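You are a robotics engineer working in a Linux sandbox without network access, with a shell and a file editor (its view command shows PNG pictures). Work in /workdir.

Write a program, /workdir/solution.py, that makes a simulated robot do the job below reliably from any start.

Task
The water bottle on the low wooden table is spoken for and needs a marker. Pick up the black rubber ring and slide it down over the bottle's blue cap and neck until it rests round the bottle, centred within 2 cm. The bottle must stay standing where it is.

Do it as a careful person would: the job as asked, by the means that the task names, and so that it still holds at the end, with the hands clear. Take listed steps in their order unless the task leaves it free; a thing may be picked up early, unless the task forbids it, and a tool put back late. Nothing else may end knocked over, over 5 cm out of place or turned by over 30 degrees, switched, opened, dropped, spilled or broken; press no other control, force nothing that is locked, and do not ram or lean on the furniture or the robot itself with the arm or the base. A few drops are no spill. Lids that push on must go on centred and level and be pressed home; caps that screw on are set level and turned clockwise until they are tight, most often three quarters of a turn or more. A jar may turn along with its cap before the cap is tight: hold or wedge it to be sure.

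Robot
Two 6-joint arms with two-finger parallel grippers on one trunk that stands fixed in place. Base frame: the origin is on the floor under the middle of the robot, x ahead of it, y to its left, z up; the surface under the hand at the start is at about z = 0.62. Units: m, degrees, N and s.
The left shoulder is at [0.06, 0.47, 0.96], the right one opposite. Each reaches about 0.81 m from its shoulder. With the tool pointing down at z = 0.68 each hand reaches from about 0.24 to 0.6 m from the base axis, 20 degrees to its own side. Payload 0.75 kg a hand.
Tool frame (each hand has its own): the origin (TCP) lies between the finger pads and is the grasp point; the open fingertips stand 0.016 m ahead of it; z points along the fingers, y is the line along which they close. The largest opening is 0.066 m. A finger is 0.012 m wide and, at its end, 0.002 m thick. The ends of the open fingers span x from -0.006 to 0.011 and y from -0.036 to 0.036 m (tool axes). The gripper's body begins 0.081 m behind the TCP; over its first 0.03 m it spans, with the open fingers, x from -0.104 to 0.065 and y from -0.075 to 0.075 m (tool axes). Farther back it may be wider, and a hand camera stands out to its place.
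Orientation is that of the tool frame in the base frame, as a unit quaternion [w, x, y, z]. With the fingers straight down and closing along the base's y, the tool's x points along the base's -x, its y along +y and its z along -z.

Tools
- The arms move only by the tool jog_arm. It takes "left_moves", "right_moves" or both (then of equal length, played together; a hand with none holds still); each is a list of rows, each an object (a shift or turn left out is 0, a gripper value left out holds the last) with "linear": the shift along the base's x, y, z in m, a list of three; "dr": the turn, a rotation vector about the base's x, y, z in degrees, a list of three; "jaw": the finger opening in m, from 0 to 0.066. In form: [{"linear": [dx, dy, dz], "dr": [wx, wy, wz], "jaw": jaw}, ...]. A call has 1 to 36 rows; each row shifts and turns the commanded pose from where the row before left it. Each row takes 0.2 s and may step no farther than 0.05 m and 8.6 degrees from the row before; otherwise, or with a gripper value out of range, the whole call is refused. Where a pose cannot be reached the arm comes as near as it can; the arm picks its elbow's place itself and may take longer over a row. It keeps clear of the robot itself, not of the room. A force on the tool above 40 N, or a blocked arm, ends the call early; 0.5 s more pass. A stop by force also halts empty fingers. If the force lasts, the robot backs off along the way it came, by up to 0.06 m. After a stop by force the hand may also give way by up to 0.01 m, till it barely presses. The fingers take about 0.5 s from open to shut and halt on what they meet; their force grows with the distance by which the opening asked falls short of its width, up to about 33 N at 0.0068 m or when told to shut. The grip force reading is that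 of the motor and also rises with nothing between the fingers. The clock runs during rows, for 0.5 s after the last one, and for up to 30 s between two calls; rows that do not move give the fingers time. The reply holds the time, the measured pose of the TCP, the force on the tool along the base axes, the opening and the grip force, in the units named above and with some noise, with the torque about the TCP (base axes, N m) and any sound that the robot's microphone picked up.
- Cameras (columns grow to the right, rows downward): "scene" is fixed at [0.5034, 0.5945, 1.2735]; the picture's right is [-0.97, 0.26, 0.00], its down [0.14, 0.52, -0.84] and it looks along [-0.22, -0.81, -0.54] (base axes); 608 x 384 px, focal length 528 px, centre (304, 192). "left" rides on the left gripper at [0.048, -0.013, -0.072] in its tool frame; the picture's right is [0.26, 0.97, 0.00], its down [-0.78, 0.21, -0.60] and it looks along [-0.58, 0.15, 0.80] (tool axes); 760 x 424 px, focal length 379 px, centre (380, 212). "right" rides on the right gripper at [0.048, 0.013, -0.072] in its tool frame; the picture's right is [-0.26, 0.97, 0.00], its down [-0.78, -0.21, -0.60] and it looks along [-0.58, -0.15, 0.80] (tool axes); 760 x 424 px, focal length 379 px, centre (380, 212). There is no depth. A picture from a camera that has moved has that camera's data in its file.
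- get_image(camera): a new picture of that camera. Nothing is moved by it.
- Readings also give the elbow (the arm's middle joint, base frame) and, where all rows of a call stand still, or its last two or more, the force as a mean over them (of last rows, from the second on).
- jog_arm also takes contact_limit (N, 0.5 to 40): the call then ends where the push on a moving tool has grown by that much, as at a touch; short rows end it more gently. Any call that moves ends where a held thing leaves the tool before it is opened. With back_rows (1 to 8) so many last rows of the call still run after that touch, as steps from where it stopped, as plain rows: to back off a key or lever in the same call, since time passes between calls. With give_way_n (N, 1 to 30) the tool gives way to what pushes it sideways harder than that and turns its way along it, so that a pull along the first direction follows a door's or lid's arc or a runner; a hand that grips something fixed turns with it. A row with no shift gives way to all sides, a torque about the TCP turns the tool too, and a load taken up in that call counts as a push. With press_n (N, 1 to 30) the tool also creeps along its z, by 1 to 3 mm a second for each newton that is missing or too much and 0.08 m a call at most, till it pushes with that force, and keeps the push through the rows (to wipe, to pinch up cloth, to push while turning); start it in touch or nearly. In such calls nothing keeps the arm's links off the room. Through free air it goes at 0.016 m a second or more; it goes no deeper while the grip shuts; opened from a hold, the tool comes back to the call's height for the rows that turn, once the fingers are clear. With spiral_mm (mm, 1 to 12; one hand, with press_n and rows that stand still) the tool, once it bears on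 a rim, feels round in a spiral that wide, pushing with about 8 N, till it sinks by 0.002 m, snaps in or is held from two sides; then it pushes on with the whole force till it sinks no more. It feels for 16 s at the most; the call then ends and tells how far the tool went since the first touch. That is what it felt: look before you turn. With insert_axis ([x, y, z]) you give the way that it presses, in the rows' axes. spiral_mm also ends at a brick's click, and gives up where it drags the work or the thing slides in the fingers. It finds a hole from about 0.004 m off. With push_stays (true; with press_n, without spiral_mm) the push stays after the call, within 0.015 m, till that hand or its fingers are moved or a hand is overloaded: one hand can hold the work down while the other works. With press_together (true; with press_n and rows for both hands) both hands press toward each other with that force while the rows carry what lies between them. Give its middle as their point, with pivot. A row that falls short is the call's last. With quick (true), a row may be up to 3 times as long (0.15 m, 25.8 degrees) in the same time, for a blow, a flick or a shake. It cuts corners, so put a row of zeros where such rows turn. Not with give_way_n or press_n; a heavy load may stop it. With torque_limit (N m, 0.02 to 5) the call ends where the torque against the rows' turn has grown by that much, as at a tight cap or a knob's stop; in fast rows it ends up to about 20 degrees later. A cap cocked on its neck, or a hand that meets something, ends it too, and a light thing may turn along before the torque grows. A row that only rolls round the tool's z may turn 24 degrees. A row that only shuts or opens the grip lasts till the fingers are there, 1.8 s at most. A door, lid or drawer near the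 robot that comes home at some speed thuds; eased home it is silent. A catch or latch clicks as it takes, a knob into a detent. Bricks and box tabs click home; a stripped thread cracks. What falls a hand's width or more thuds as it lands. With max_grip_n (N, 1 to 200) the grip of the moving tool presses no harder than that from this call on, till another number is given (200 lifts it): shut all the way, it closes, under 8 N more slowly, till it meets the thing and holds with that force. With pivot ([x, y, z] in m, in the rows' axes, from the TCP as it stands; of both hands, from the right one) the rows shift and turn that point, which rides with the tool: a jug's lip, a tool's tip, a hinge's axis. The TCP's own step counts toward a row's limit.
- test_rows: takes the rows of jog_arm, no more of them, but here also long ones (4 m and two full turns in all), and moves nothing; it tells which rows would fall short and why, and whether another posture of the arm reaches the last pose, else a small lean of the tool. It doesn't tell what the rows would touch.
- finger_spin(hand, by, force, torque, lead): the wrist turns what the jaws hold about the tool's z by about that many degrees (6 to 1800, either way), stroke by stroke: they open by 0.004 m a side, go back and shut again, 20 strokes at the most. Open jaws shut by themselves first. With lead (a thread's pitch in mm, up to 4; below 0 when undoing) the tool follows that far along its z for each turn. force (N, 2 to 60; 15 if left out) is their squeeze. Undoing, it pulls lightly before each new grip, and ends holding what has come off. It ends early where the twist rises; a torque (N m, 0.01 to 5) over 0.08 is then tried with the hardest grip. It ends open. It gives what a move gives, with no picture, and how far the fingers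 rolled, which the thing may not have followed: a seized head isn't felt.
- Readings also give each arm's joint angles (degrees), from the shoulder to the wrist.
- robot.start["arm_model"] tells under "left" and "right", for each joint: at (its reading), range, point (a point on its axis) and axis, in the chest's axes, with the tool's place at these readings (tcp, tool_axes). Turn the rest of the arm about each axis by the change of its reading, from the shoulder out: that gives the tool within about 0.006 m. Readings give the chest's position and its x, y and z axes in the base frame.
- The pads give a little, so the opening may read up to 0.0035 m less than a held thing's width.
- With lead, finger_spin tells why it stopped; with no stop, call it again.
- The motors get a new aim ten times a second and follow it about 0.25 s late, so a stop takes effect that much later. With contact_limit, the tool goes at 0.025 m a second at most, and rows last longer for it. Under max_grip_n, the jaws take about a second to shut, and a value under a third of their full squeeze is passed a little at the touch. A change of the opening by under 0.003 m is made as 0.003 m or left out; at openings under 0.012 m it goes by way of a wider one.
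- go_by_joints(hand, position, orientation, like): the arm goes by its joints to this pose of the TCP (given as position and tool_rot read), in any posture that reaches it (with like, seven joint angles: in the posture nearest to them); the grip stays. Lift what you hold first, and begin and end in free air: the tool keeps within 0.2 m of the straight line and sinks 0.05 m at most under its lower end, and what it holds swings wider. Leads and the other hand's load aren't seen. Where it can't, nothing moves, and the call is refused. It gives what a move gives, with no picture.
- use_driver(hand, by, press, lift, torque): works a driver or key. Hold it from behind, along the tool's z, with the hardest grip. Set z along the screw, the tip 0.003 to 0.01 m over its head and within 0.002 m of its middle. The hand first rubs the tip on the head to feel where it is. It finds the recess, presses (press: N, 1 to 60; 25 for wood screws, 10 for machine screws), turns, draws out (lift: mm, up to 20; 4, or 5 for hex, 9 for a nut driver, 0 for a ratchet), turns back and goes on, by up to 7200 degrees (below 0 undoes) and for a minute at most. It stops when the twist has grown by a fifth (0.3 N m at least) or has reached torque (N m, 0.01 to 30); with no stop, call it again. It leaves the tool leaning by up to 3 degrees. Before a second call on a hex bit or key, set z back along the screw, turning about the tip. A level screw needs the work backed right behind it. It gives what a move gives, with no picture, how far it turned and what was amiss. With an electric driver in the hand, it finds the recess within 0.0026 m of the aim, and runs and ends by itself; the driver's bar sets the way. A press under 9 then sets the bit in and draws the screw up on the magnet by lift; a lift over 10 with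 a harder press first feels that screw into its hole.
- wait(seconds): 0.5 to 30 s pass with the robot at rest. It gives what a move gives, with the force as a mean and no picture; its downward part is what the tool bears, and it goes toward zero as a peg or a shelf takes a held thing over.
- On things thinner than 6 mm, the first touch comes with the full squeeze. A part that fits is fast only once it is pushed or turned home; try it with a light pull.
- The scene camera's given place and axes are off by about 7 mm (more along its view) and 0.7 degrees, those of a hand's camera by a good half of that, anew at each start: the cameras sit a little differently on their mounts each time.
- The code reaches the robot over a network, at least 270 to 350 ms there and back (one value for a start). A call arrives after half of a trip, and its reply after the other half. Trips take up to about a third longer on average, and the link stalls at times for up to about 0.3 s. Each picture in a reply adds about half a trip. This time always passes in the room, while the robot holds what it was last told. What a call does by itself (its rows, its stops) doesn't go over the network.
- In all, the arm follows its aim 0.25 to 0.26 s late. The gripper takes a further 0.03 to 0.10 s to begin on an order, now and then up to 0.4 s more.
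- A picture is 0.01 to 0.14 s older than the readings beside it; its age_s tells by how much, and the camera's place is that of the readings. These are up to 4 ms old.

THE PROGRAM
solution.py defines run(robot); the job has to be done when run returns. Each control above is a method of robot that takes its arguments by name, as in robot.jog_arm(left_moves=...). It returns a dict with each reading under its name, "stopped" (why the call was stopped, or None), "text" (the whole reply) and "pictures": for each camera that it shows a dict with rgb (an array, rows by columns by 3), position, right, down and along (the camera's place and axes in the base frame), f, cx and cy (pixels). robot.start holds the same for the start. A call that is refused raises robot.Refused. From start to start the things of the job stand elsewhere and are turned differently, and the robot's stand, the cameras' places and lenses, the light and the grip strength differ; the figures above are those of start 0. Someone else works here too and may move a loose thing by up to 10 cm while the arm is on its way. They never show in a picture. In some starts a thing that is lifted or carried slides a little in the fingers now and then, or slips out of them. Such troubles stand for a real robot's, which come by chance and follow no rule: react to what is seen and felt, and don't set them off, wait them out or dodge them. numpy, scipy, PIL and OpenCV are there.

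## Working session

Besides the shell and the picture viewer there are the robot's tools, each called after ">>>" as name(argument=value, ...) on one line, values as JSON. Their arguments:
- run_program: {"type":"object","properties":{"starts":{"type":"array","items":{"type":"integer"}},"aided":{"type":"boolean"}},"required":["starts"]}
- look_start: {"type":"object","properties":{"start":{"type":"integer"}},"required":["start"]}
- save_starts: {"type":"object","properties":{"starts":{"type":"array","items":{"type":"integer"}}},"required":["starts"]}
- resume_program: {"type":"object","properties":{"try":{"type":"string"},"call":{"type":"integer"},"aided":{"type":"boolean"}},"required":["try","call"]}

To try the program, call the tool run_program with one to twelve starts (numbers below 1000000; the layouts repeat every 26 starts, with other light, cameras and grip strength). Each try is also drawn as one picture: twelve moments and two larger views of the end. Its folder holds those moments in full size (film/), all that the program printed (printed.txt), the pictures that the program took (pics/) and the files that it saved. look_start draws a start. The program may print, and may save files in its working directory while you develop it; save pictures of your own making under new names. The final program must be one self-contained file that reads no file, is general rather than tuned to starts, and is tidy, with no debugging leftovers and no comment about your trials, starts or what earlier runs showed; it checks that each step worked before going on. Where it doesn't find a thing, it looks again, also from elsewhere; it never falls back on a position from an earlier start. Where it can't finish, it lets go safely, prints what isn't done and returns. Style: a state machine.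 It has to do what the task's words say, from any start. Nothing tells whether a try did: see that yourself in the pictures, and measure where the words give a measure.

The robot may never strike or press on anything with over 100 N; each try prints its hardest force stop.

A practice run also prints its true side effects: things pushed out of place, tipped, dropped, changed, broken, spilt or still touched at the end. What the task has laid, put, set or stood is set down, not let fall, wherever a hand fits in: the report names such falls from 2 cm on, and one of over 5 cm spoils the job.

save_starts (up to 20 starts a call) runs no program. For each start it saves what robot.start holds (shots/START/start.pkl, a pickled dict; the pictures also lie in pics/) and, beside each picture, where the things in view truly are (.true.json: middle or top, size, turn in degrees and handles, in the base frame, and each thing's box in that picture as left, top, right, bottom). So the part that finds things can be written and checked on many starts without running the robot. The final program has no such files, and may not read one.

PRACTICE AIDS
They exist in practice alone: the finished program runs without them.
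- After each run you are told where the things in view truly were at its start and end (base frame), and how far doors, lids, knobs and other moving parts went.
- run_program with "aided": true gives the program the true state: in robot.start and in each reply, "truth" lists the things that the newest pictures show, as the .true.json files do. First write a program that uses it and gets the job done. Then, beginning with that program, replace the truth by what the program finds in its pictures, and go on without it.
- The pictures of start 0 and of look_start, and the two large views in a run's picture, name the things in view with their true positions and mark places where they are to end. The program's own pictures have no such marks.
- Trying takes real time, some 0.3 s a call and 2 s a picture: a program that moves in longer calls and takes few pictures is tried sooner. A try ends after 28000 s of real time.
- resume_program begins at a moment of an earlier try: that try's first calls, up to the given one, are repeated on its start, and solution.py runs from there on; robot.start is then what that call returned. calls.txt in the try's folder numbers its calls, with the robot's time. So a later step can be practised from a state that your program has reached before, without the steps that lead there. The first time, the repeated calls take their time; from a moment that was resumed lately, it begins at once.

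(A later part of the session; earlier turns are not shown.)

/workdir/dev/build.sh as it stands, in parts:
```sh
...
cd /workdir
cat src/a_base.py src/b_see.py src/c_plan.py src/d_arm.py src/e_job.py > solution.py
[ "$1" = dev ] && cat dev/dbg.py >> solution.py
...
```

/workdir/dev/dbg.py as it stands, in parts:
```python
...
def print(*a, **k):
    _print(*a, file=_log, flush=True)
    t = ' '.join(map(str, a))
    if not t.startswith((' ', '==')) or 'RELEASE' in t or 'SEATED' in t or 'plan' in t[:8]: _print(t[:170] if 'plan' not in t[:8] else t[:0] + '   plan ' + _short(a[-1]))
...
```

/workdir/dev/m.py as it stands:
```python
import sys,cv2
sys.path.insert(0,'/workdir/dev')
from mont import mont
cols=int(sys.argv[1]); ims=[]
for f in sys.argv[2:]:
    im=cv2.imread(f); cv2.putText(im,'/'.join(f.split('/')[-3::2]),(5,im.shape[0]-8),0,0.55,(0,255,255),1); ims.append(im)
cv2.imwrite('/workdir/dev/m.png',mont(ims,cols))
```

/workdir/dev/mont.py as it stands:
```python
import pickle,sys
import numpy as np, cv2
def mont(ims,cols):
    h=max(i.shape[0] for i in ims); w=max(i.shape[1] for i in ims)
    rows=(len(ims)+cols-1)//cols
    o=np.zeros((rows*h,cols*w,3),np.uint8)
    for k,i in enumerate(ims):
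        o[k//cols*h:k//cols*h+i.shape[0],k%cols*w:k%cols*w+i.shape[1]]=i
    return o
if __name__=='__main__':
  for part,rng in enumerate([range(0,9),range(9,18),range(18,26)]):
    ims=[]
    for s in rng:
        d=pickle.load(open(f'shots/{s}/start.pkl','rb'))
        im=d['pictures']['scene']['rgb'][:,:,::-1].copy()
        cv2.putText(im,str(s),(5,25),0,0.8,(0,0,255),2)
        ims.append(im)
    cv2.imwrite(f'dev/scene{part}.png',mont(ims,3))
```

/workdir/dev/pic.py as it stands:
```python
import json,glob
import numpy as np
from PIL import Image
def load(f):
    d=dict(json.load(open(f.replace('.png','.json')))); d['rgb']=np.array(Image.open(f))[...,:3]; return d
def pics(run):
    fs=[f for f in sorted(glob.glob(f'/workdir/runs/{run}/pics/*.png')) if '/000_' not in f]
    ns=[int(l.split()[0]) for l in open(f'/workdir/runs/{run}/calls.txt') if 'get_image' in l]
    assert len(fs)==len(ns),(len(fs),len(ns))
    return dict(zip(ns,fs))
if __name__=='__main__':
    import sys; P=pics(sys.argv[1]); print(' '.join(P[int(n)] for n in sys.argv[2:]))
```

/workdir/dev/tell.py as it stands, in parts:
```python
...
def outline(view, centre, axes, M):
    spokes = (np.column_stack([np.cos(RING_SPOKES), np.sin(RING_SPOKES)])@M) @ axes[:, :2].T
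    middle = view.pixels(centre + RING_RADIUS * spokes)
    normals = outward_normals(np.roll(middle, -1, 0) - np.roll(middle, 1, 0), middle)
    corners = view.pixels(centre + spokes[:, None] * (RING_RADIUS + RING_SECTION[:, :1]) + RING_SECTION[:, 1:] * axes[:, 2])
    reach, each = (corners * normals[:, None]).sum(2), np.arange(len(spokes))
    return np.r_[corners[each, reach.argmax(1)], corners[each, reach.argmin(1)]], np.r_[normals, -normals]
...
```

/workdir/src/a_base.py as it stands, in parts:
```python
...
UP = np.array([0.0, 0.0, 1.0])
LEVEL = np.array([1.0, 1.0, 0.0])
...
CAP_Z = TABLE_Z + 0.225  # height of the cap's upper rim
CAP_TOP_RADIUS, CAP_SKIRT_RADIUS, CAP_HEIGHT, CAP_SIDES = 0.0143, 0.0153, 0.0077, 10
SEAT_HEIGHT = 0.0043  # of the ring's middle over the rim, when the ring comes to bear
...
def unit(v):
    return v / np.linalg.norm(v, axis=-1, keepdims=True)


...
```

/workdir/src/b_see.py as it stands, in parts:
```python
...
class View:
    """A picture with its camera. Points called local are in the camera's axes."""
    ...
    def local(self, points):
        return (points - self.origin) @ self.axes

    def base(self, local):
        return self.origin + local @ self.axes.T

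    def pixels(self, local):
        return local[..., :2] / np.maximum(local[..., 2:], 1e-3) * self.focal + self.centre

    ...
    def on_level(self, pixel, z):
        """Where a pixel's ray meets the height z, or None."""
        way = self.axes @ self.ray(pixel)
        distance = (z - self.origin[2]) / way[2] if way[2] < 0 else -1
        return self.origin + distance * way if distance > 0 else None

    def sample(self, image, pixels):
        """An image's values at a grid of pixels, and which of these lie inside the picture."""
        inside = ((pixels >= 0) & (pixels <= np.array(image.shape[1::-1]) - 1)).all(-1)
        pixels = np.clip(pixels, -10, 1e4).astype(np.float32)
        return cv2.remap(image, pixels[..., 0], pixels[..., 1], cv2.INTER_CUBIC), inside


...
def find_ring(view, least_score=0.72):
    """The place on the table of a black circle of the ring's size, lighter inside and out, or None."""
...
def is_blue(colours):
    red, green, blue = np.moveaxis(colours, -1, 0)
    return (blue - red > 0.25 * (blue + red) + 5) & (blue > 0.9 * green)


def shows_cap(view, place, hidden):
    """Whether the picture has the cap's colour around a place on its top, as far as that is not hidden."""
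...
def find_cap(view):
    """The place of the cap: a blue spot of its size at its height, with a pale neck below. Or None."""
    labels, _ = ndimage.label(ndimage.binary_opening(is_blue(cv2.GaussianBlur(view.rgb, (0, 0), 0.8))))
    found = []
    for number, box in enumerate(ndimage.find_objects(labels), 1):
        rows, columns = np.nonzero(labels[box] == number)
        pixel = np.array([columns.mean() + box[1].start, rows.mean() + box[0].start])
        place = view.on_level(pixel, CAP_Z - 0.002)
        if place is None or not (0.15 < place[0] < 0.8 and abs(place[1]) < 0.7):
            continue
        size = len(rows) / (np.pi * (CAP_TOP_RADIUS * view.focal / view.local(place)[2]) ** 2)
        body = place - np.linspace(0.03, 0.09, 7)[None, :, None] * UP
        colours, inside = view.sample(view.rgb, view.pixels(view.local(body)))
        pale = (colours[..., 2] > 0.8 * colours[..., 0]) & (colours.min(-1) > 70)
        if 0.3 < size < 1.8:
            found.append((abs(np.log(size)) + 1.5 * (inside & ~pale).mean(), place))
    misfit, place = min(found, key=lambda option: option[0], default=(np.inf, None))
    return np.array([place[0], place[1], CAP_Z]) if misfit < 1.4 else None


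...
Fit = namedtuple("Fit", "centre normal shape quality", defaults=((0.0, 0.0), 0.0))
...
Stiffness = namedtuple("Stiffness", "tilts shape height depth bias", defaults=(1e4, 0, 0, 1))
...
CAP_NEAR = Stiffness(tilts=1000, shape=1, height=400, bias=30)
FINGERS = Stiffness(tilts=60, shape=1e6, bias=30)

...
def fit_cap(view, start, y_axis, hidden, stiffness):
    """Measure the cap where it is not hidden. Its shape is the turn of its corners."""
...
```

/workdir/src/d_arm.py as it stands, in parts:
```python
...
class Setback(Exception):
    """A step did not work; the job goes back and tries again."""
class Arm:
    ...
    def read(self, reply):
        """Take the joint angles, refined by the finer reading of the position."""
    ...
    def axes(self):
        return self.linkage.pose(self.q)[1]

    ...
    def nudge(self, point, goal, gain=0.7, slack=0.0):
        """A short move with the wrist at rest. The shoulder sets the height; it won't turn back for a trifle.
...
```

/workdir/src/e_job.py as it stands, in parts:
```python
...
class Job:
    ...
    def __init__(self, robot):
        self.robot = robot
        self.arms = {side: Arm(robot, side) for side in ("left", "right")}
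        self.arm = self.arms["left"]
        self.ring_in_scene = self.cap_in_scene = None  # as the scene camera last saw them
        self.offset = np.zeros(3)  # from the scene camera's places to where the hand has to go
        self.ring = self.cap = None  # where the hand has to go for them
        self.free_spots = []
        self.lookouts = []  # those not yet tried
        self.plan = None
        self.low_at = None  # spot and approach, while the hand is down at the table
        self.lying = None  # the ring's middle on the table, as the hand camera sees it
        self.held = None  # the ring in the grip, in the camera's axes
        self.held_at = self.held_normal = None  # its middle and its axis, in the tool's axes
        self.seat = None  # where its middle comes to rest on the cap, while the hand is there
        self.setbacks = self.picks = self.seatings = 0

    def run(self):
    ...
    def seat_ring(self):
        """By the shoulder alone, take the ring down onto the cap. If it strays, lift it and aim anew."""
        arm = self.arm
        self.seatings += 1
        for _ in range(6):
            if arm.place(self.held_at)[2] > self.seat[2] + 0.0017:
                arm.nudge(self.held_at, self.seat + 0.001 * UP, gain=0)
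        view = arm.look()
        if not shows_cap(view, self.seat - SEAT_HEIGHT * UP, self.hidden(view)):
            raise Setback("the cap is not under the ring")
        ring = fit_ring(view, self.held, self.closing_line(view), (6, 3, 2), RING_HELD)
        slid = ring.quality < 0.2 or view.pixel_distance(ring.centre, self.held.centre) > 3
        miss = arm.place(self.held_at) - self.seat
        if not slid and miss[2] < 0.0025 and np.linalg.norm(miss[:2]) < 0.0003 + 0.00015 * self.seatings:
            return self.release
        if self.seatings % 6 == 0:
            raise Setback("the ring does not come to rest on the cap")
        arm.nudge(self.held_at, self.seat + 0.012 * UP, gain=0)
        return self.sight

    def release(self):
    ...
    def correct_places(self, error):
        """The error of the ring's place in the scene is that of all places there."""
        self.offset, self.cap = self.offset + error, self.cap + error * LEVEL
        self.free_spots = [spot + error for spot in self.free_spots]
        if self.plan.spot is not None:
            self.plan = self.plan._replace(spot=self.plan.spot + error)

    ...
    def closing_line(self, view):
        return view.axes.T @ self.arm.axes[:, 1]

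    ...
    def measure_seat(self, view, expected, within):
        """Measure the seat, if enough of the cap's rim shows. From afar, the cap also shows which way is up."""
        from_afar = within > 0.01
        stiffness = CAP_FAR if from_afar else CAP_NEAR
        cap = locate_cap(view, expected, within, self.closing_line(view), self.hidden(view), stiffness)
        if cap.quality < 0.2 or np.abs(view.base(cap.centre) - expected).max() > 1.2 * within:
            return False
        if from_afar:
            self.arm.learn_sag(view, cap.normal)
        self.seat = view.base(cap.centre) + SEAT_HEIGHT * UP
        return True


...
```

```bash
cd /workdir; python3 - <<'E'
def sub(f,a,b):
    s=open(f).read(); assert s.count(a)==1,(f,a,s.count(a)); open(f,'w').write(s.replace(a,b))
sub('src/b_see.py','''FINGERS = Stiffness(''','''CAP_COVERED = Stiffness(tilts=1e5, shape=100, height=1e4, bias=30)
FINGERS = Stiffness(''')
sub('src/e_job.py','''        self.seat = None  # where its middle comes to rest on the cap, while the hand is there
''','''        self.seat = None  # where its middle comes to rest on the cap, while the hand is there
        self.cap_shape = None  # as last measured
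''')
sub('src/e_job.py','''        if not shows_cap(view, self.seat - SEAT_HEIGHT * UP, self.hidden(view)):
            raise Setback("the cap is not under the ring")
        ring = fit_ring''','''        self.check_seat(view)
        ring = fit_ring''')
sub('src/e_job.py','''0.0003 + 0.00015 * self.seatings:
            return self.release
        if self.seatings % 6 == 0:
            raise Setback("the ring does not come to rest on the cap")
        arm.nudge(self.held_at, self.seat + 0.012 * UP, gain=0)
        return self.sight
''','''0.00035 + 0.00005 * self.seatings:
            return self.release
        if self.seatings % 12 == 0:
            raise Setback("the ring does not come to rest on the cap")
        arm.nudge(self.held_at, self.seat + 0.012 * UP, gain=0)
        return self.sight if slid or self.seatings % 3 == 0 else self.centre
''')
sub('src/e_job.py','''        self.seat = view.base(cap.centre) + SEAT_HEIGHT * UP
        return True
''','''        self.seat, self.cap_shape = view.base(cap.centre) + SEAT_HEIGHT * UP, cap.shape
        return True

    def check_seat(self, view):
        """See that the cap is under the ring, and refine the seat by what still shows of the cap's outline."""
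        rim, hidden = self.seat - SEAT_HEIGHT * UP, self.hidden(view)
        if not shows_cap(view, rim, hidden):
            raise Setback("the cap is not under the ring")
        start = Fit(view.local(rim), view.axes.T @ UP, self.cap_shape)
        cap = fit_cap(view, start, self.closing_line(view), hidden, CAP_COVERED)
        if cap.quality > 0.1 and np.linalg.norm(cap.centre - start.centre) < 0.0012:
            self.seat = self.seat + (view.base(cap.centre) - rim) * LEVEL
''')
E
sh dev/build.sh dev; rm -f log.txt; W=200 sh dev/lg.sh 041_start47 "== survey" 12;  W=200 sh dev/lg.sh 041_start48 "== survey" 14
```

```text
== survey #0 t=0.0 
 mv #2 l n28 to [329.01 837.37 965.75] err [-1.07 -2.22 -4.3 ] dq [0.42 0.36 0.28 -1.09 0.41 0.5 ] load [-0.42 -0.36 -0.28 1.1 -0.41 -0.55] F [-11.4, -17.5, -5.6] e1.75 op 66.0
 mv #3 r n25 to [329.66 -838.81 963.83] err [-0.36 0.9 -6.2 ] dq [-0.28 0.54 0.37 0.71 -0.1 -0.5 ] load [0.28 -0.54 -0.37 -0.8 -0.04 0.32] F [-9.0, 14.3, -5.6] e1.76 op 66.0
== choose #4 t=13.5 
== search #4 t=13.5 
 jaw (0.066,) 0.066 0.1 
 mv #6 l n32 to [271. 29.05 1050.21] err [1.04 -0.98 0.21] dq [0.07 0.47 -0.77 -0.01 0.48 -0.3 ] load [-0.49 -0.84 0.49 1.09 -0.88 -0.41] F [-8.8, 21.2, -12.0] e1.15 op 66.0
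== choose #7 t=23.4 
 plan [372. -22.5 622.5] [460.03 -127.75 845. ] Plan(cost=np.float64(1.6151642854479467), side='right', pick=Approach(cost=np.float64(0.920719841003502), yaw=np.float64(10.138772210633682), tilt=np.fl
== approach #7 t=23.4 
 mv #8 l n32 to [329.81 838.27 969.29] err [-0.17 -1.82 -0.7 ] dq [-0.17 -0.46 0.85 0.12 -0.61 0.6 ] load [-0.32 -0.38 -0.36 0.97 -0.27 -0.83] F [-11.6, -17.8, -7.0] e1.78 op 66.0
 jaw (0.05,) 0.05 0.0 
 mv #11 r n42 to [347.33 -28.63 899.32] err [-0.1 -1.62 -0.69] dq [0.24 -0.37 0.86 -0.92 -0.58 0.61] load [0.12 -0.21 -1.18 0.27 0.37 -0.19] F [-7.9, -17.0, -1.3] e1.54 op 50.0
== survey #0 t=0.0 
== choose #1 t=0.0 
 plan [370.5 37.5 622.5] [467.03 -2.36 845. ] Plan(cost=np.float64(7.343422085991181), side='left', pick=Approach(cost=np.float64(4.018477331454326), yaw=np.float64(-204.31597155582958), tilt=np.float
== approach #1 t=0.0 
 mv #2 r n30 to [328.01 -838.05 965.16] err [-1.98 1.52 -4.9 ] dq [-0.49 0.54 0.13 0.92 0.61 -0.8 ] load [0.49 -0.54 -0.13 -1.05 -0.61 0.77] F [-11.2, 15.9, -5.8] e1.75 op 65.9
 jaw (0.05,) 0.05 0.0 
 mv #5 l n48 to [359.58 43.88 893.17] err [-2.33 1.99 -6.52] dq [-0.21 1.43 -1.56 -0.36 2.96 0.39] load [0.23 -1.44 1.58 0.33 -2.84 -0.58] F [-5.9, 8.8, 1.8] e2.25 op 50.0
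 mv #7 l n6 to [360.54 42.45 804.01] err [-1.53 1.19 1.44] dq [0.09 -0.35 0.15 -0.96 0.37 0.89] load [0.12 -1.09 1.42 1.29 -3.21 -1.47] F [0.8, -2.7, 5.4] e2.58 op 50.0
 mv #9 l n8 to [357.2 43.27 682.8 ] err [-4.83 2.08 -0.79] dq [-0.1 -0.43 1.04 -0.96 -0.64 0.61] load [0.25 -0.67 0.38 2.26 -2.56 -2.09] F [-7.0, 11.9, 8.6] e1.07 op 50.0
 ring #11 [-2.02 -40.53 141.94] base [371.57 37.79 636.17] n [-0.05 -0.07] sh 0.000 sl -0.0 q 0.06 
 ring #11 [-27.35 -60.68 143.84] base [394.64 58.36 626.38] n [-0.55 -2.1 ] sh -0.000 sl 0.0 q 0.93 
 offset [20.76 15.67 -3.88]
== close_in #11 t=28.2 
 step [30.52 11.73 -38.16]
 mv #12 l n7 to [386.2 55.68 644.96] err [-1.47 0.98 0.45] dq [0.04 -0.3 0.53 -0.4 -0.35 0.51] load [0.2 -0.37 -0.14 2.66 -2.14 -2.59] F [-7.0, 10.5, 9.7] e1.00 op 50.0
```

```bash
cd /workdir; python3 dev/m.py 2 $(python3 dev/pic.py 041_start47 4 7 17) runs/041_start47/pics/000_scene.png
```

```text
(no output)
```

View /workdir/dev/m.png

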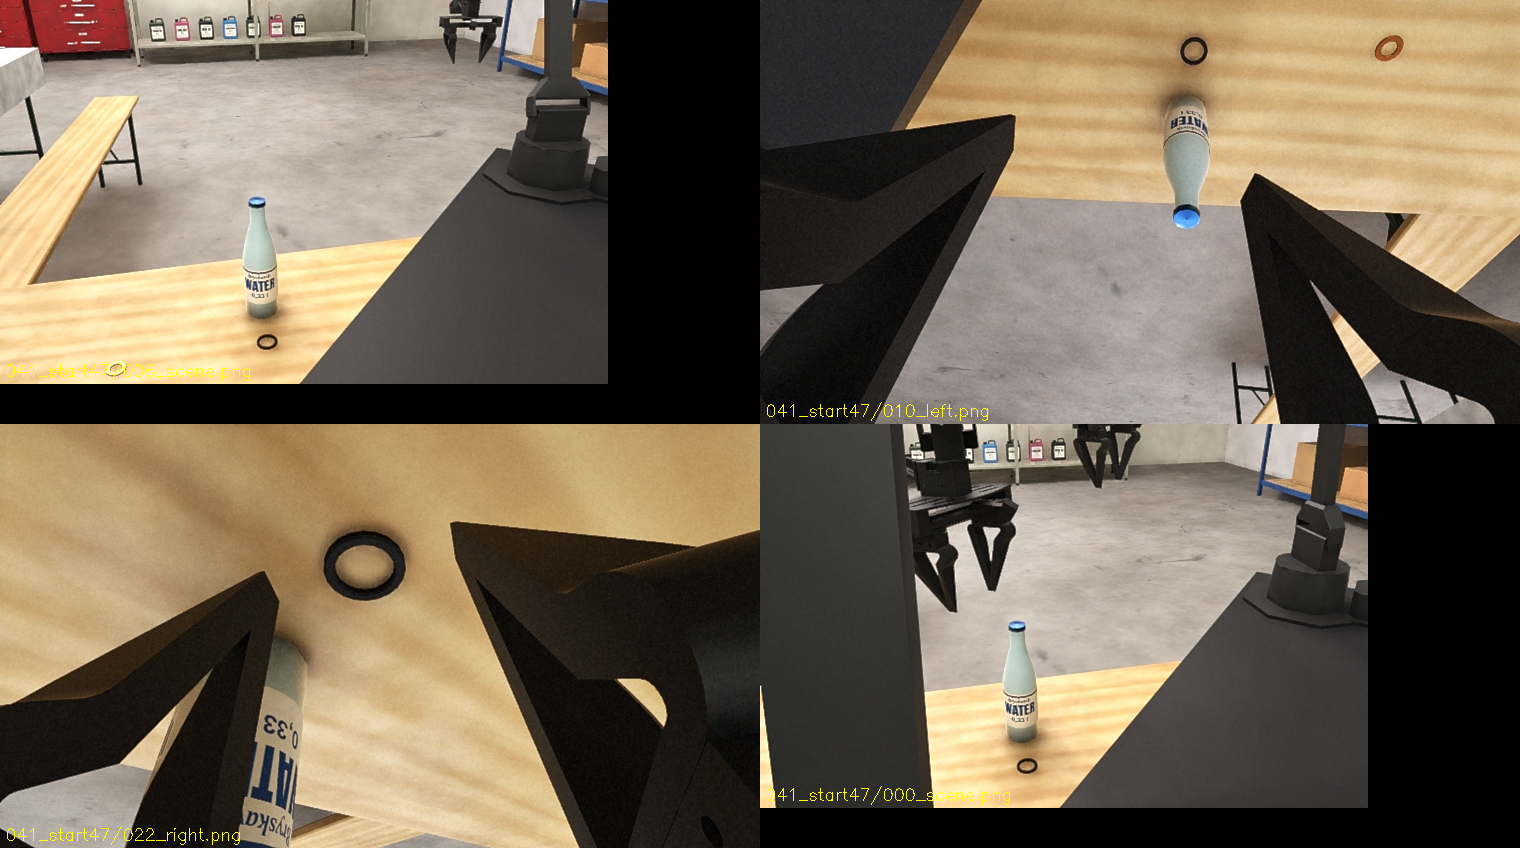

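>>> save_starts(starts=[1000,1001,1002,1003,1004,1005,1006,1007,1008,1009,1010,1011,1012,1013,1014,1015,1016,1017,1018,1019])

```text
shots/1000: start.pkl, pics/000_scene.true.json, pics/000_right.true.json, pics/000_left.true.json
shots/1001: start.pkl, pics/000_scene.true.json, pics/000_right.true.json, pics/000_left.true.json
shots/1002: start.pkl, pics/000_scene.true.json, pics/000_right.true.json, pics/000_left.true.json
shots/1003: start.pkl, pics/000_scene.true.json, pics/000_right.true.json, pics/000_left.true.json
shots/1004: start.pkl, pics/000_scene.true.json, pics/000_right.true.json, pics/000_left.true.json
shots/1005: start.pkl, pics/000_scene.true.json, pics/000_right.true.json, pics/000_left.true.json
shots/1006: start.pkl, pics/000_scene.true.json, pics/000_right.true.json, pics/000_left.true.json
shots/1007: start.pkl, pics/000_scene.true.json, pics/000_right.true.json, pics/000_left.true.json
shots/1008: start.pkl, pics/000_scene.true.json, pics/000_right.true.json, pics/000_left.true.json
shots/1009: start.pkl, pics/000_scene.true.json, pics/000_right.true.json, pics/000_left.true.json
shots/1010: start.pkl, pics/000_scene.true.json, pics/000_right.true.json, pics/000_left.true.json
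shots/1011: start.pkl, pics/000_scene.true.json, pics/000_right.true.json, pics/000_left.true.json
shots/1012: start.pkl, pics/000_scene.true.json, pics/000_right.true.json, pics/000_left.true.json
shots/1013: start.pkl, pics/000_scene.true.json, pics/000_right.true.json, pics/000_left.true.json
shots/1014: start.pkl, pics/000_scene.true.json, pics/000_right.true.json, pics/000_left.true.json
shots/1015: start.pkl, pics/000_scene.true.json, pics/000_right.true.json, pics/000_left.true.json
shots/1016: start.pkl, pics/000_scene.true.json, pics/000_right.true.json, pics/000_left.true.json
shots/1017: start.pkl, pics/000_scene.true.json, pics/000_right.true.json, pics/000_left.true.json
shots/1018: start.pkl, pics/000_scene.true.json, pics/000_right.true.json, pics/000_left.true.json
shots/1019: start.pkl, pics/000_scene.true.json, pics/000_right.true.json, pics/000_left.true.json
```

>>> save_starts(starts=[1020,1021,1022,1023,1024,1025,1026,1027,1028,1029,1030,1031,1032,1033,1034,1035,1036,1037,1038,1039])

```text
shots/1020: start.pkl, pics/000_scene.true.json, pics/000_right.true.json, pics/000_left.true.json
shots/1021: start.pkl, pics/000_scene.true.json, pics/000_right.true.json, pics/000_left.true.json
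shots/1022: start.pkl, pics/000_scene.true.json, pics/000_right.true.json, pics/000_left.true.json
shots/1023: start.pkl, pics/000_scene.true.json, pics/000_right.true.json, pics/000_left.true.json
shots/1024: start.pkl, pics/000_scene.true.json, pics/000_right.true.json, pics/000_left.true.json
shots/1025: start.pkl, pics/000_scene.true.json, pics/000_right.true.json, pics/000_left.true.json
shots/1026: start.pkl, pics/000_scene.true.json, pics/000_right.true.json, pics/000_left.true.json
shots/1027: start.pkl, pics/000_scene.true.json, pics/000_right.true.json, pics/000_left.true.json
shots/1028: start.pkl, pics/000_scene.true.json, pics/000_right.true.json, pics/000_left.true.json
shots/1029: start.pkl, pics/000_scene.true.json, pics/000_right.true.json, pics/000_left.true.json
shots/1030: start.pkl, pics/000_scene.true.json, pics/000_right.true.json, pics/000_left.true.json
shots/1031: start.pkl, pics/000_scene.true.json, pics/000_right.true.json, pics/000_left.true.json
shots/1032: start.pkl, pics/000_scene.true.json, pics/000_right.true.json, pics/000_left.true.json
shots/1033: start.pkl, pics/000_scene.true.json, pics/000_right.true.json, pics/000_left.true.json
shots/1034: start.pkl, pics/000_scene.true.json, pics/000_right.true.json, pics/000_left.true.json
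shots/1035: start.pkl, pics/000_scene.true.json, pics/000_right.true.json, pics/000_left.true.json
shots/1036: start.pkl, pics/000_scene.true.json, pics/000_right.true.json, pics/000_left.true.json
shots/1037: start.pkl, pics/000_scene.true.json, pics/000_right.true.json, pics/000_left.true.json
shots/1038: start.pkl, pics/000_scene.true.json, pics/000_right.true.json, pics/000_left.true.json
shots/1039: start.pkl, pics/000_scene.true.json, pics/000_right.true.json, pics/000_left.true.json
```

>>> save_starts(starts=[1040,1041,1042,1043,1044,1045,1046,1047,1048,1049,1050,1051,1052,1053,1054,1055,1056,1057,1058,1059])

```text
shots/1040: start.pkl, pics/000_scene.true.json, pics/000_right.true.json, pics/000_left.true.json
shots/1041: start.pkl, pics/000_scene.true.json, pics/000_right.true.json, pics/000_left.true.json
shots/1042: start.pkl, pics/000_scene.true.json, pics/000_right.true.json, pics/000_left.true.json
shots/1043: start.pkl, pics/000_scene.true.json, pics/000_right.true.json, pics/000_left.true.json
shots/1044: start.pkl, pics/000_scene.true.json, pics/000_right.true.json, pics/000_left.true.json
shots/1045: start.pkl, pics/000_scene.true.json, pics/000_right.true.json, pics/000_left.true.json
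shots/1046: start.pkl, pics/000_scene.true.json, pics/000_right.true.json, pics/000_left.true.json
shots/1047: start.pkl, pics/000_scene.true.json, pics/000_right.true.json, pics/000_left.true.json
shots/1048: start.pkl, pics/000_scene.true.json, pics/000_right.true.json, pics/000_left.true.json
shots/1049: start.pkl, pics/000_scene.true.json, pics/000_right.true.json, pics/000_left.true.json
shots/1050: start.pkl, pics/000_scene.true.json, pics/000_right.true.json, pics/000_left.true.json
shots/1051: start.pkl, pics/000_scene.true.json, pics/000_right.true.json, pics/000_left.true.json
shots/1052: start.pkl, pics/000_scene.true.json, pics/000_right.true.json, pics/000_left.true.json
shots/1053: start.pkl, pics/000_scene.true.json, pics/000_right.true.json, pics/000_left.true.json
shots/1054: start.pkl, pics/000_scene.true.json, pics/000_right.true.json, pics/000_left.true.json
shots/1055: start.pkl, pics/000_scene.true.json, pics/000_right.true.json, pics/000_left.true.json
shots/1056: start.pkl, pics/000_scene.true.json, pics/000_right.true.json, pics/000_left.true.json
shots/1057: start.pkl, pics/000_scene.true.json, pics/000_right.true.json, pics/000_left.true.json
shots/1058: start.pkl, pics/000_scene.true.json, pics/000_right.true.json, pics/000_left.true.json
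shots/1059: start.pkl, pics/000_scene.true.json, pics/000_right.true.json, pics/000_left.true.json
```

```bash
cd /workdir; ls shots/0 shots/0/pics; cat shots/0/pics/000_scene.true.json | head -c 900; grep -n "check_seat\|CAP_COVERED" solution.py | head
```

```text
shots/0:
pics
start.pkl

shots/0/pics:
000_left.json
000_left.png
000_left.true.json
000_right.json
000_right.png
000_right.true.json
000_scene.json
000_scene.png
000_scene.true.json
{"time_s": 0.0, "things": [{"name": "rubber sealing ring", "centre": [0.362, 0.0, 0.623], "size": [0.036, 0.036, 0.005], "yaw": 124.0, "tilt": 0, "foot_top_z": [0.62, 0.625], "box": [286, 314, 308, 331]}, {"name": "water bottle", "centre": [0.513, 0.015, 0.733], "size": [0.06, 0.057, 0.227], "yaw": -29.0, "tilt": 0, "foot_top_z": [0.62, 0.847], "box": [176, 228, 225, 364]}, {"name": "copper washer", "centre": [0.399, -0.187, 0.622], "size": [0.032, 0.032, 0.003], "yaw": 45.0, "tilt": 0, "foot_top_z": [0.62, 0.623], "box": [245, 250, 262, 261]}]}229:CAP_COVERED = Stiffness(tilts=1e5, shape=100, height=1e4, bias=30)
991:        self.check_seat(view)
1182:    def check_seat(self, view):
1188:        cap = fit_cap(view, start, self.closing_line(view), hidden, CAP_COVERED)
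```

```bash
cd /workdir; cat > dev/tfind2.py <<'E'
import sys,re,glob,pickle,json,os; sys.path.insert(0,'/workdir/dev'); 
exec(''.join(open(f'/workdir/src/{n}.py').read() for n in 'a_base b_see c_plan d_arm'.split()))
from pic import *
np.set_printoptions(precision=0,suppress=True,linewidth=200,floatmode='fixed',sign=' ')
def truth(s):
    T={}
    for d in (s,str(int(s)%26)):
      for c in ('scene','left','right'):
        for t in json.load(open(f'shots/{d}/pics/000_{c}.true.json'))['things']:
            for k in ('ring','bottle'):
                if k in t['name']: T.setdefault(k,np.array(t['centre']))
    return T
def one(s):
    v=View(load(f'shots/{s}/pics/000_scene.png')); T=truth(s); r=find_ring(v); c=find_cap(v)
    vis=[t['name'].split()[-1] for t in json.load(open(f'shots/{s}/pics/000_scene.true.json'))['things']]
    el=np.degrees(np.arcsin(unit(v.origin-np.r_[T['bottle'][:2],CAP_Z])[2])) if 'bottle' in T else 0
    er=None if r is None or 'ring' not in T else (r-T['ring'])[:2]*1000; ec=None if c is None or 'bottle' not in T else (c-T['bottle'])[:2]*1000
    rel=np.linalg.norm(ec-er) if er is not None and ec is not None else -1
    return f"{s:5s} cam {v.origin*1000} el {el:3.0f} ring {er} {'ring' in vis} cap {ec} {'bottle' in vis} rel {rel:.0f}"
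if __name__=='__main__':
  from multiprocessing import Pool
  with Pool(6) as p:
    for o in p.map(one,sorted(os.listdir('shots'),key=int)): print(o)
E
python3 dev/tfind2.py
```

```text
0     cam [  503.   594.  1274.] el  36 ring [-8. -5.] True cap [-6. -1.] True rel 4
1     cam [  731.   436.  1352.] el  50 ring [ 10.  13.] True cap [  9.  16.] True rel 3
2     cam [1006. -627. 1460.] el  36 ring [ 6. -4.] True cap [ 5. -3.] True rel 1
3     cam [  672.   228.  1478.] el  69 ring [ 1. -4.] True cap [ 3. -3.] True rel 2
4     cam [  841.    72.  1240.] el  35 ring [-15.  -2.] True cap [-13.  -1.] True rel 2
5     cam [ 671. -758. 1612.] el  40 ring [-4. -1.] True cap [-4. -0.] True rel 1
6     cam [ 783.  -87. 1375.] el  49 ring [-1. -8.] True cap [-4. -7.] True rel 2
7     cam [  729.   598.  1293.] el  38 ring [ 8.  5.] True cap [ 5.  5.] True rel 3
8     cam [1274. -515. 1787.] el  37 ring [ -2. -11.] True cap [ -2. -14.] True rel 3
9     cam [-113. -584. 1602.] el  39 ring [  6. -14.] True cap [  7. -11.] True rel 3
10    cam [  374.   565.  1277.] el  40 ring [-14.  -5.] True cap [-12.  -2.] True rel 4
11    cam [ 738. -109. 1474.] el  46 ring [  5. -11.] True cap [  7. -18.] True rel 7
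12    cam [  719.   479.  1379.] el  47 ring [  8. -20.] True cap [  4. -16.] True rel 5
13    cam [ -92. -414. 1395.] el  43 ring [-20.   4.] True cap [-19.  -1.] True rel 5
14    cam [ 885. -147. 1274.] el  43 ring [-13.   5.] True cap [-13.   5.] True rel 0
15    cam [ 802. -265. 1386.] el  38 ring [ 9.  6.] True cap [ 5.  6.] True rel 4
16    cam [ 659. -312. 1470.] el  54 ring [-15.   4.] True cap [-17.   1.] True rel 4
17    cam [ 615. -691. 1218.] el  27 ring [-1.  2.] True cap [-0. 11.] True rel 8
18    cam [1176. -326. 1501.] el  39 ring [-10.  -0.] True cap [-12.   3.] True rel 3
19    cam [ 602. -286. 1457.] el  52 ring [-13.  -0.] True cap [-11.  -2.] True rel 3
20    cam [ 695. -332. 1369.] el  48 ring [ 17. -11.] True cap [ 10. -10.] True rel 7
21    cam [ -75. -357. 1366.] el  42 ring [  9. -14.] True cap [ 9. -8.] True rel 6
22    cam [ 718. -468. 1226.] el  36 ring [-15.   4.] True cap [-9.  3.] True rel 6
23    cam [  626.   596.  1351.] el  50 ring [  4.  25.] True cap [  8.  20.] True rel 6
24    cam [  798.   163.  1483.] el  56 ring [ 9. -5.] True cap [ 9. -3.] True rel 1
25    cam [  701.   543.  1392.] el  44 ring [-8.  4.] True cap [-2.  7.] True rel 6
1000  cam [-252.  428. 1327.] el  38 ring [-4.  2.] True cap [-5.  2.] True rel 1
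1001  cam [-144. -348. 1407.] el  44 ring [-7. -8.] True cap [-7. -4.] True rel 4
1002  cam [ 671. -489. 1254.] el  34 ring [-20.   6.] True cap [-20.   7.] True rel 1
1003  cam [  891.    25.  1423.] el  46 ring [-12.  -2.] True cap [-6.  0.] True rel 6
1004  cam [ 797. -432. 1281.] el  35 ring [  5. -16.] True cap [  6. -19.] True rel 4
1005  cam [ 699. -811. 1541.] el  38 ring [-3.  1.] True cap [-1. -1.] True rel 3
1006  cam [ 928.  -65. 1331.] el  47 ring [-3. 10.] True cap [-12.  13.] True rel 9
1007  cam [ 780. -149. 1388.] el  46 ring [-1. -9.] True cap [ -2. -11.] True rel 3
1008  cam [1138. -412. 1404.] el  34 ring [27. -2.] True cap [26. -5.] True rel 4
1009  cam [  792.   254.  1327.] el  44 ring [ 1.  5.] True cap [ 2.  8.] True rel 3
1010  cam [  914.   109.  1273.] el  43 ring [10. -2.] True cap [12. -2.] True rel 2
1011  cam [ 882. -166. 1690.] el  48 ring [-2. -0.] True cap [-10.  -0.] True rel 8
1012  cam [ 913. -156. 1290.] el  32 ring [-4.  7.] True cap [ 6.  4.] True rel 11
1013  cam [ 808. -317. 1467.] el  42 ring [-2.  3.] True cap [ 1. -4.] True rel 8
1014  cam [ 745. -228. 1431.] el  60 ring [-5.  6.] True cap [-7.  6.] True rel 2
1015  cam [ 775. -416. 1308.] el  41 ring [  2.  11.] True cap [  5.  10.] True rel 3
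1016  cam [ 875. -516. 1686.] el  52 ring [ 11.   0.] True cap [ 8.  1.] True rel 2
1017  cam [  754.   429.  1251.] el  43 ring [ 7.  7.] True cap [ 4.  4.] True rel 4
1018  cam [  679.   530.  1417.] el  47 ring [  5.  12.] True cap [ 3.  9.] True rel 4
1019  cam [ 816. -151. 1394.] el  51 ring [ 12.  12.] True cap [ 8.  5.] True rel 8
1020  cam [ 820. -192. 1253.] el  36 ring [12. -3.] True cap [14. -5.] True rel 2
1021  cam [  843.    43.  1342.] el  42 ring [-7.  4.] True cap [-2.  1.] True rel 6
1022  cam [ 883.  -97. 1285.] el  32 ring [-0.  2.] True cap [-1.  1.] True rel 2
1023  cam [ 730. -372. 1211.] el  29 ring [-0. 11.] True cap [-2. 14.] True rel 3
1024  cam [ 899. -389. 1207.] el  31 ring [-14.   1.] True cap [-12.   8.] True rel 7
1025  cam [ 748. -297. 1332.] el  32 ring [ 2.  1.] True cap [  7. -10.] True rel 12
1026  cam [  840.   196.  1318.] el  42 ring [-11.  -8.] True cap [-8. -8.] True rel 4
1027  cam [ 1142.   403.  1453.] el  34 ring [  1.  10.] True cap [  6.  11.] True rel 6
1028  cam [ 820. -203. 1339.] el  48 ring [  1. -13.] True cap [  2. -15.] True rel 2
1029  cam [ 1184.    47.  1638.] el  44 ring [ 17. -12.] True cap [ 19. -15.] True rel 4
1030  cam [ 878. -305. 1289.] el  38 ring [  3.  13.] True cap [  3.  14.] True rel 1
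1031  cam [  876.    22.  1382.] el  55 ring [17. -1.] True cap [16. -3.] True rel 3
1032  cam [  861.    78.  1428.] el  61 ring [-9.  1.] True cap [-8.  2.] True rel 1
1033  cam [1052. -307. 1563.] el  41 ring [-5. 12.] True cap [-4. 15.] True rel 3
1034  cam [ 780.  -31. 1438.] el  63 ring [-15. -11.] True cap [-10.  -7.] True rel 6
1035  cam [  789.   226.  1346.] el  47 ring [-4.  7.] True cap [-0.  6.] True rel 4
1036  cam [ 732. -194. 1429.] el  61 ring None True cap [ -2. -17.] True rel -1
1037  cam [ 852. -339. 1644.] el  43 ring [ 7. -3.] True cap [ 3. -1.] True rel 4
1038  cam [ 1100.   263.  1671.] el  50 ring [ 32.  27.] True cap [ 29.  13.] True rel 14
1039  cam [ 664. -358. 1533.] el  48 ring [ 6.  1.] True cap [16. -7.] True rel 13
1040  cam [ -18.  396. 1376.] el  39 ring [  4. -15.] True cap [  8. -16.] True rel 4
1041  cam [  624.   523.  1290.] el  43 ring [ 2.  7.] True cap [  2.  10.] True rel 3
1042  cam [  643.   354.  1311.] el  41 ring [-4.  2.] True cap [-2.  1.] True rel 3
1043  cam [  579.   545.  1271.] el  44 ring [  4.  13.] True cap [ 0.  8.] True rel 6
1044  cam [  840.   244.  1296.] el  39 ring [ 6. -6.] True cap [ 2. -5.] True rel 5
1045  cam [  675.   503.  1275.] el  44 ring [ 2. -9.] True cap [ 0. -4.] True rel 5
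1046  cam [  826.   954.  1498.] el  36 ring [  2.  16.] True cap [  3.  18.] True rel 2
1047  cam [  655.   589.  1276.] el  40 ring [ -8. -17.] True cap [ -8. -12.] True rel 5
1048  cam [ 832. -130. 1338.] el  36 ring [-3. -2.] True cap [-3. -7.] True rel 5
1049  cam [  747.    82.  1414.] el  58 ring [-9.  1.] True cap [-5.  5.] True rel 6
1050  cam [ 725. -314. 1412.] el  52 ring [  1.  13.] True cap [-1.  5.] True rel 8
1051  cam [  783.   171.  1487.] el  56 ring [  1. -28.] True cap [  1. -23.] True rel 5
1052  cam [ 769.  -50. 1361.] el  46 ring [-11.  -2.] True cap [-9. -3.] True rel 2
1053  cam [ 966. -525. 1619.] el  43 ring [-5.  4.] True cap [-3.  6.] True rel 3
1054  cam [ 780. -388. 1244.] el  35 ring [-1.  6.] True cap [-0.  8.] True rel 2
1055  cam [ 664. -225. 1503.] el  48 ring [-6.  4.] True cap [-7.  3.] True rel 2
1056  cam [ 635. -434. 1410.] el  46 ring [-3. 13.] True cap [-5. 15.] True rel 3
1057  cam [  777.   248.  1389.] el  58 ring [  8. -14.] True cap [  5. -12.] True rel 4
1058  cam [1264.  -82. 1484.] el  40 ring [ 2. -5.] True cap [ 1. -2.] True rel 3
1059  cam [  683.   579.  1234.] el  34 ring [ 1. -3.] True cap [ 2.  2.] True rel 5
```

```bash
cd /workdir; cat > dev/tfind3.py <<'E'
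exec(open('/workdir/dev/tfind2.py').read().split("def one")[0])
def cands(view):
    labels, _ = ndimage.label(ndimage.binary_opening(is_blue(cv2.GaussianBlur(view.rgb, (0, 0), 0.8))))
    for number, box in enumerate(ndimage.find_objects(labels), 1):
        rows, columns = np.nonzero(labels[box] == number)
        pixel = np.array([columns.mean() + box[1].start, rows.mean() + box[0].start])
        place = view.on_level(pixel, CAP_Z - 0.002)
        if place is None or not (0.15 < place[0] < 0.8 and abs(place[1]) < 0.7): continue
        size = len(rows) / (np.pi * (CAP_TOP_RADIUS * view.focal / view.local(place)[2]) ** 2)
        body = place - np.linspace(0.03, 0.09, 7)[None, :, None] * UP
        colours, inside = view.sample(view.rgb, view.pixels(view.local(body)))
        pale = (colours[..., 2] > 0.8 * colours[..., 0]) & (colours.min(-1) > 70)
        yield place,size,unit(view.origin-place)[2],(inside&~pale).mean()
A=[];B=[]
for s in sorted(os.listdir('shots'),key=int):
    T=truth(s)
    for c in ('scene','left','right'):
      for p,size,se,np_ in cands(View(load(f'shots/{s}/pics/000_{c}.png'))):
        (A if np.linalg.norm(p[:2]-T['bottle'][:2])<0.045 and size>0.15 else B).append((size,size/se,np_,c=='scene',int(s)))
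np.set_printoptions(precision=2,floatmode='maxprec')
A=np.array(A);B=np.array(B)
for k in (0,1):
    print('true',k,(A[:,3]==k).sum(),np.percentile(A[A[:,3]==k][:,:3],[0,2,10,50,90,100],axis=0).T)
print('false',len(B),B[B[:,1]>0.2])
for x in cands(View(load('runs/041_start47/pics/006_scene.png'))): print(x)
E
python3 dev/tfind3.py
```

```text
true 0 58 [[ 0.16  0.2   0.38  0.78  0.96  1.18]
 [ 0.21  0.23  0.46  0.93  1.17  1.54]
 [ 0.    0.    0.    0.    0.43  0.57]]
true 1 86 [[ 0.3   0.4   0.42  0.6   0.75  1.02]
 [ 0.56  0.62  0.69  0.87  1.01  1.38]
 [ 0.    0.    0.    0.    0.    0.29]]
false 35 [[    0.15     0.2      0.       0.    1004.  ]
 [    0.27     0.64     0.       0.    1031.  ]
 [    0.68     0.84     0.       0.    1057.  ]]
(array([ 0.44, -0.09,  0.84]), np.float64(0.03383622696563864), np.float64(0.44382319983231927), np.float64(0.0))
(array([ 0.43, -0.1 ,  0.84]), np.float64(0.03383619902444796), np.float64(0.4443079845006642), np.float64(0.0))
(array([ 0.42, -0.08,  0.84]), np.float64(0.05259815552181372), np.float64(0.45416756902748273), np.float64(0.0))
```

```bash
cd /workdir; python3 - <<'E'
from PIL import Image; import numpy as np
np.set_printoptions(linewidth=250)
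im=np.array(Image.open('runs/041_start47/pics/006_scene.png'))[195:211,246:270,:3]
for c in (0,2): print(im[...,c])
Image.fromarray(np.array(Image.open('runs/041_start47/pics/006_scene.png'))[180:240,228:288,:3]).resize((600,600),0).save('dev/m.png')
E
```

```text
[[208 209 208 209 211 211 214 217 217 214 215 218 215 216 217 218 218 216 214 213 214 215 214 213]
 [206 207 208 212 215 215 213 211 209 193 195 198 198 203 207 210 215 216 215 214 213 213 213 212]
 [204 206 208 212 207 192 161 131 107  95 100 106 112 123 139 160 188 207 213 214 214 213 214 214]
 [208 206 205 198 149 105  87  79  68  59  57  55  59  67  72  84  99 117 164 210 212 211 211 211]
 [207 204 189 153 102  88  90  89  92  87  85  83  82  87  88  92  95  99 131 203 210 210 210 211]
 [204 202 186 145 113 111 123 132 150 164 174 175 155 136 132 132 131 130 140 197 212 210 210 213]
 [205 200 163 153 141 143 149 155 159 166 167 166 163 162 157 160 160 154 104 160 213 212 212 213]
 [205 205 142  95 146 161 167 166 169 171 170 170 169 172 174 179 164 100  52 142 219 217 215 215]
 [205 208 142  47  51  94 165 167 166 170 189 192 169 146 124  77  59  24  23 120 223 219 214 213]
 [206 208 149  58  16  22  60  60  58  61  71  73  61  48  34   1   0   2  26 116 220 215 211 211]
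 [210 211 160  79  45  31  17  12   6   1   0   0   0   0   0  10  17  16  71 160 215 209 207 205]
 [207 209 186 134  99  58  39  38  30  22  15  10   5   4   8  21  36  66 142 208 213 206 205 205]
 [204 207 205 213 200 127  83  80  67  60  40  24  48  62  75  85 104 133 177 216 211 205 206 206]
 [203 206 203 215 216 197 175 174 154 147 116  99 140 166 181 174 164 150 170 209 207 202 204 203]
 [208 209 204 212 211 195 186 187 185 186 183 183 181 178 174 166 161 147 161 205 204 202 203 203]
 [206 207 202 209 211 193 184 182 181 181 178 181 175 173 168 162 158 147 156 207 209 205 203 202]]
[[186 188 186 187 189 190 194 198 199 200 202 204 202 203 202 200 199 195 193 191 192 193 193 191]
 [183 185 186 191 197 202 207 211 213 201 204 209 210 213 215 212 209 204 198 193 191 190 191 191]
 [181 184 188 199 208 206 189 170 150 142 147 154 162 174 186 199 214 219 210 199 193 190 192 192]
 [184 187 196 208 183 160 157 158 149 141 137 137 143 154 158 165 168 168 189 208 195 190 190 190]
 [184 189 196 195 176 180 191 193 194 184 180 180 183 193 197 199 197 186 186 216 197 190 189 190]
 [183 191 206 210 211 224 238 243 255 255 255 255 255 245 244 247 245 233 207 217 202 191 189 191]
 [184 190 185 222 243 255 255 255 255 255 255 255 255 255 255 255 255 250 165 178 202 192 189 190]
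 [184 193 157 151 234 255 255 255 255 255 255 255 255 255 255 255 255 175  95 150 205 195 192 192]
 [183 193 146  82 115 175 252 255 253 253 255 255 254 235 210 152 125  74  49 120 208 199 192 191]
 [184 191 145  74  55  76 120 124 123 122 129 132 124 113  95  50  38  29  36 110 204 194 190 190]
 [188 193 149  82  63  59  51  47  42  38  33  33  34  36  35  37  35  26  70 149 197 188 185 184]
 [185 190 171 128 104  71  55  54  47  43  36  32  27  24  25  34  43  65 131 191 193 184 183 182]
 [182 185 187 201 198 133  91  87  75  71  53  36  59  71  82  88 103 125 161 195 189 184 184 184]
 [181 184 183 202 213 199 179 178 159 153 123 104 143 168 182 172 159 140 153 189 185 181 182 180]
 [186 187 184 199 206 198 191 192 189 191 187 185 181 178 173 163 156 138 145 185 184 182 181 180]
 [183 184 182 195 207 197 189 186 186 186 182 183 176 172 166 158 152 137 142 188 187 184 181 180]]
```

View /workdir/dev/m.png

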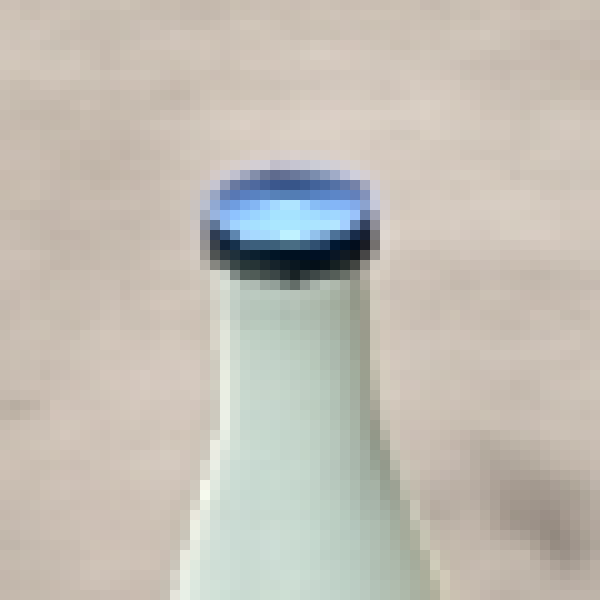

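```bash
cd /workdir; python3 dev/tfind2.py > /tmp/f_old.txt; python3 - <<'E'
def sub(f,a,b):
    s=open(f).read(); assert s.count(a)==1,(f,a,s.count(a)); open(f,'w').write(s.replace(a,b))
sub('src/b_see.py','(blue - red > 0.25 * (blue + red) + 5) &','(blue - red > np.minimum(0.25 * (blue + red) + 5, 60)) &')
sub('src/b_see.py','''        size = len(rows) / (np.pi * (CAP_TOP_RADIUS * view.focal / view.local(place)[2]) ** 2)
''','''        radius = CAP_TOP_RADIUS * view.focal / view.local(place)[2]
        size = len(rows) / (np.pi * radius ** 2 * unit(view.origin - place)[2])
''')
sub('src/b_see.py','if 0.3 < size < 1.8:','if 0.45 < size < 2.2:')
sub('src/e_job.py','''        """The error of the ring's place in the scene is that of all places there."""
        self.offset, self.cap = self.offset + error, self.cap + error * LEVEL
''','''        """The error of the ring's place in the scene camera is that of all places from that camera."""
        self.offset = self.offset + error
        if self.cap_in_scene is not None:
            self.cap = self.cap + error * LEVEL
''')
E
python3 dev/tfind2.py > /tmp/f_new.txt; for f in old new; do awk '{print $NF}' /tmp/f_$f.txt | sort -n | awk '{a[NR]=$1; s+=$1} END{print NR, s/NR, a[1],a[2], a[NR-2], a[NR-1], a[NR]}'; done; grep None /tmp/f_new.txt; python3 dev/tfind3.py
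```

```text
86 4.25581 -1 0 12 13 14
86 4.24419 -1 0 12 13 14
1036  cam [ 732. -194. 1429.] el  61 ring None True cap [ -2. -17.] True rel -1
true 0 58 [[ 0.16  0.2   0.39  0.8   0.98  1.18]
 [ 0.22  0.23  0.48  0.94  1.19  1.54]
 [ 0.    0.    0.    0.    0.43  0.57]]
true 1 86 [[ 0.3   0.4   0.43  0.61  0.77  1.03]
 [ 0.56  0.62  0.69  0.88  1.05  1.4 ]
 [ 0.    0.    0.    0.    0.    0.29]]
false 35 [[    0.15     0.2      0.       0.    1004.  ]
 [    0.27     0.64     0.       0.    1031.  ]
 [    0.7      0.86     0.       0.    1057.  ]]
(array([ 0.43, -0.09,  0.84]), np.float64(0.4190895367756857), np.float64(0.4483123110215439), np.float64(0.0))
```

```bash
cd /workdir; grep -h "Setback" runs/0[2-4]*/printed.txt | sed 's/row [0-9]*/row N/; s/at [0-9]* N/at N/' | sort | uniq -c | sort -rn | head -30; grep -l "left the fingers\|has moved" runs/*/printed.txt
```

```text
     27 Setback in lower: the cap is not where it was
     10 Setback: the cap is not where it was.
      9 Setback: the right arm was stopped: stopped in row N (right hand): the force on the tool passed its limit at N (the readings are from after the stop); the commanded po
      8 Setback in lift: the ring has left the fingers
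      6 Setback: the plan does not suit the place where the ring truly lies.
      6 Setback in approach: the fingertips are not clear in the picture
      5 Setback in close_in: the right arm was stopped: stopped in row N (right hand): the force on the tool passed its limit at N (the readings are from after the stop); the 
      4 Setback: the right arm was stopped: stopped in row N (right hand): the held thing left the tool; the commanded pose is now the measured one.
      3 Setback: the cap is not under the ring.
      3 Setback in verify: the ring is not on the cap
      2 Setback in sight: the cap is not where it was
      2 Setback in grip: the left arm was stopped: stopped in row N (left hand): the held thing left the tool; the commanded pose is now the measured one
      2 Setback in approach: the ring is out of reach with this attitude
      1 Setback: the ring is not on the cap.
      1 Setback: the ring has left the fingers.
      1 Setback: the ring did not get over the middle of the cap.
      1 Setback: the left arm was stopped: stopped in row N (left hand): the held thing left the tool; the commanded pose is now the measured one.
      1 Setback: the left arm was stopped: stopped in row N (left hand): the force on the tool passed its limit at N (the readings are from after the stop); the commanded pose
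      1 Setback: the bottle is not where it was.
      1 Setback in verify: the left arm was stopped: stopped in row N (left hand): the force on the tool passed its limit at N (the readings are from after the stop); the comm
      1 Setback in recover: the ring has left the fingers
      1 Setback in lower: the ring has left the fingers
      1 Setback in lower: the left arm fell short
      1 Setback in lift: the right arm was stopped: stopped in row N (right hand): the held thing left the tool; the commanded pose is now the measured one
      1 Setback in lift: the left arm was stopped: stopped in row N (left hand): the held thing left the tool; the commanded pose is now the measured one
      1 Setback in grip: the ring is not between the fingertips
      1 Setback in grip: the right arm was stopped: stopped in row N (right hand): the held thing left the tool; the commanded pose is now the measured one
      1 Setback in carry: the left arm fell short
runs/019_start13/printed.txt
runs/027_start0/printed.txt
runs/027_start2/printed.txt
runs/027_start4/printed.txt
runs/027_start5/printed.txt
runs/040_start109/printed.txt
```

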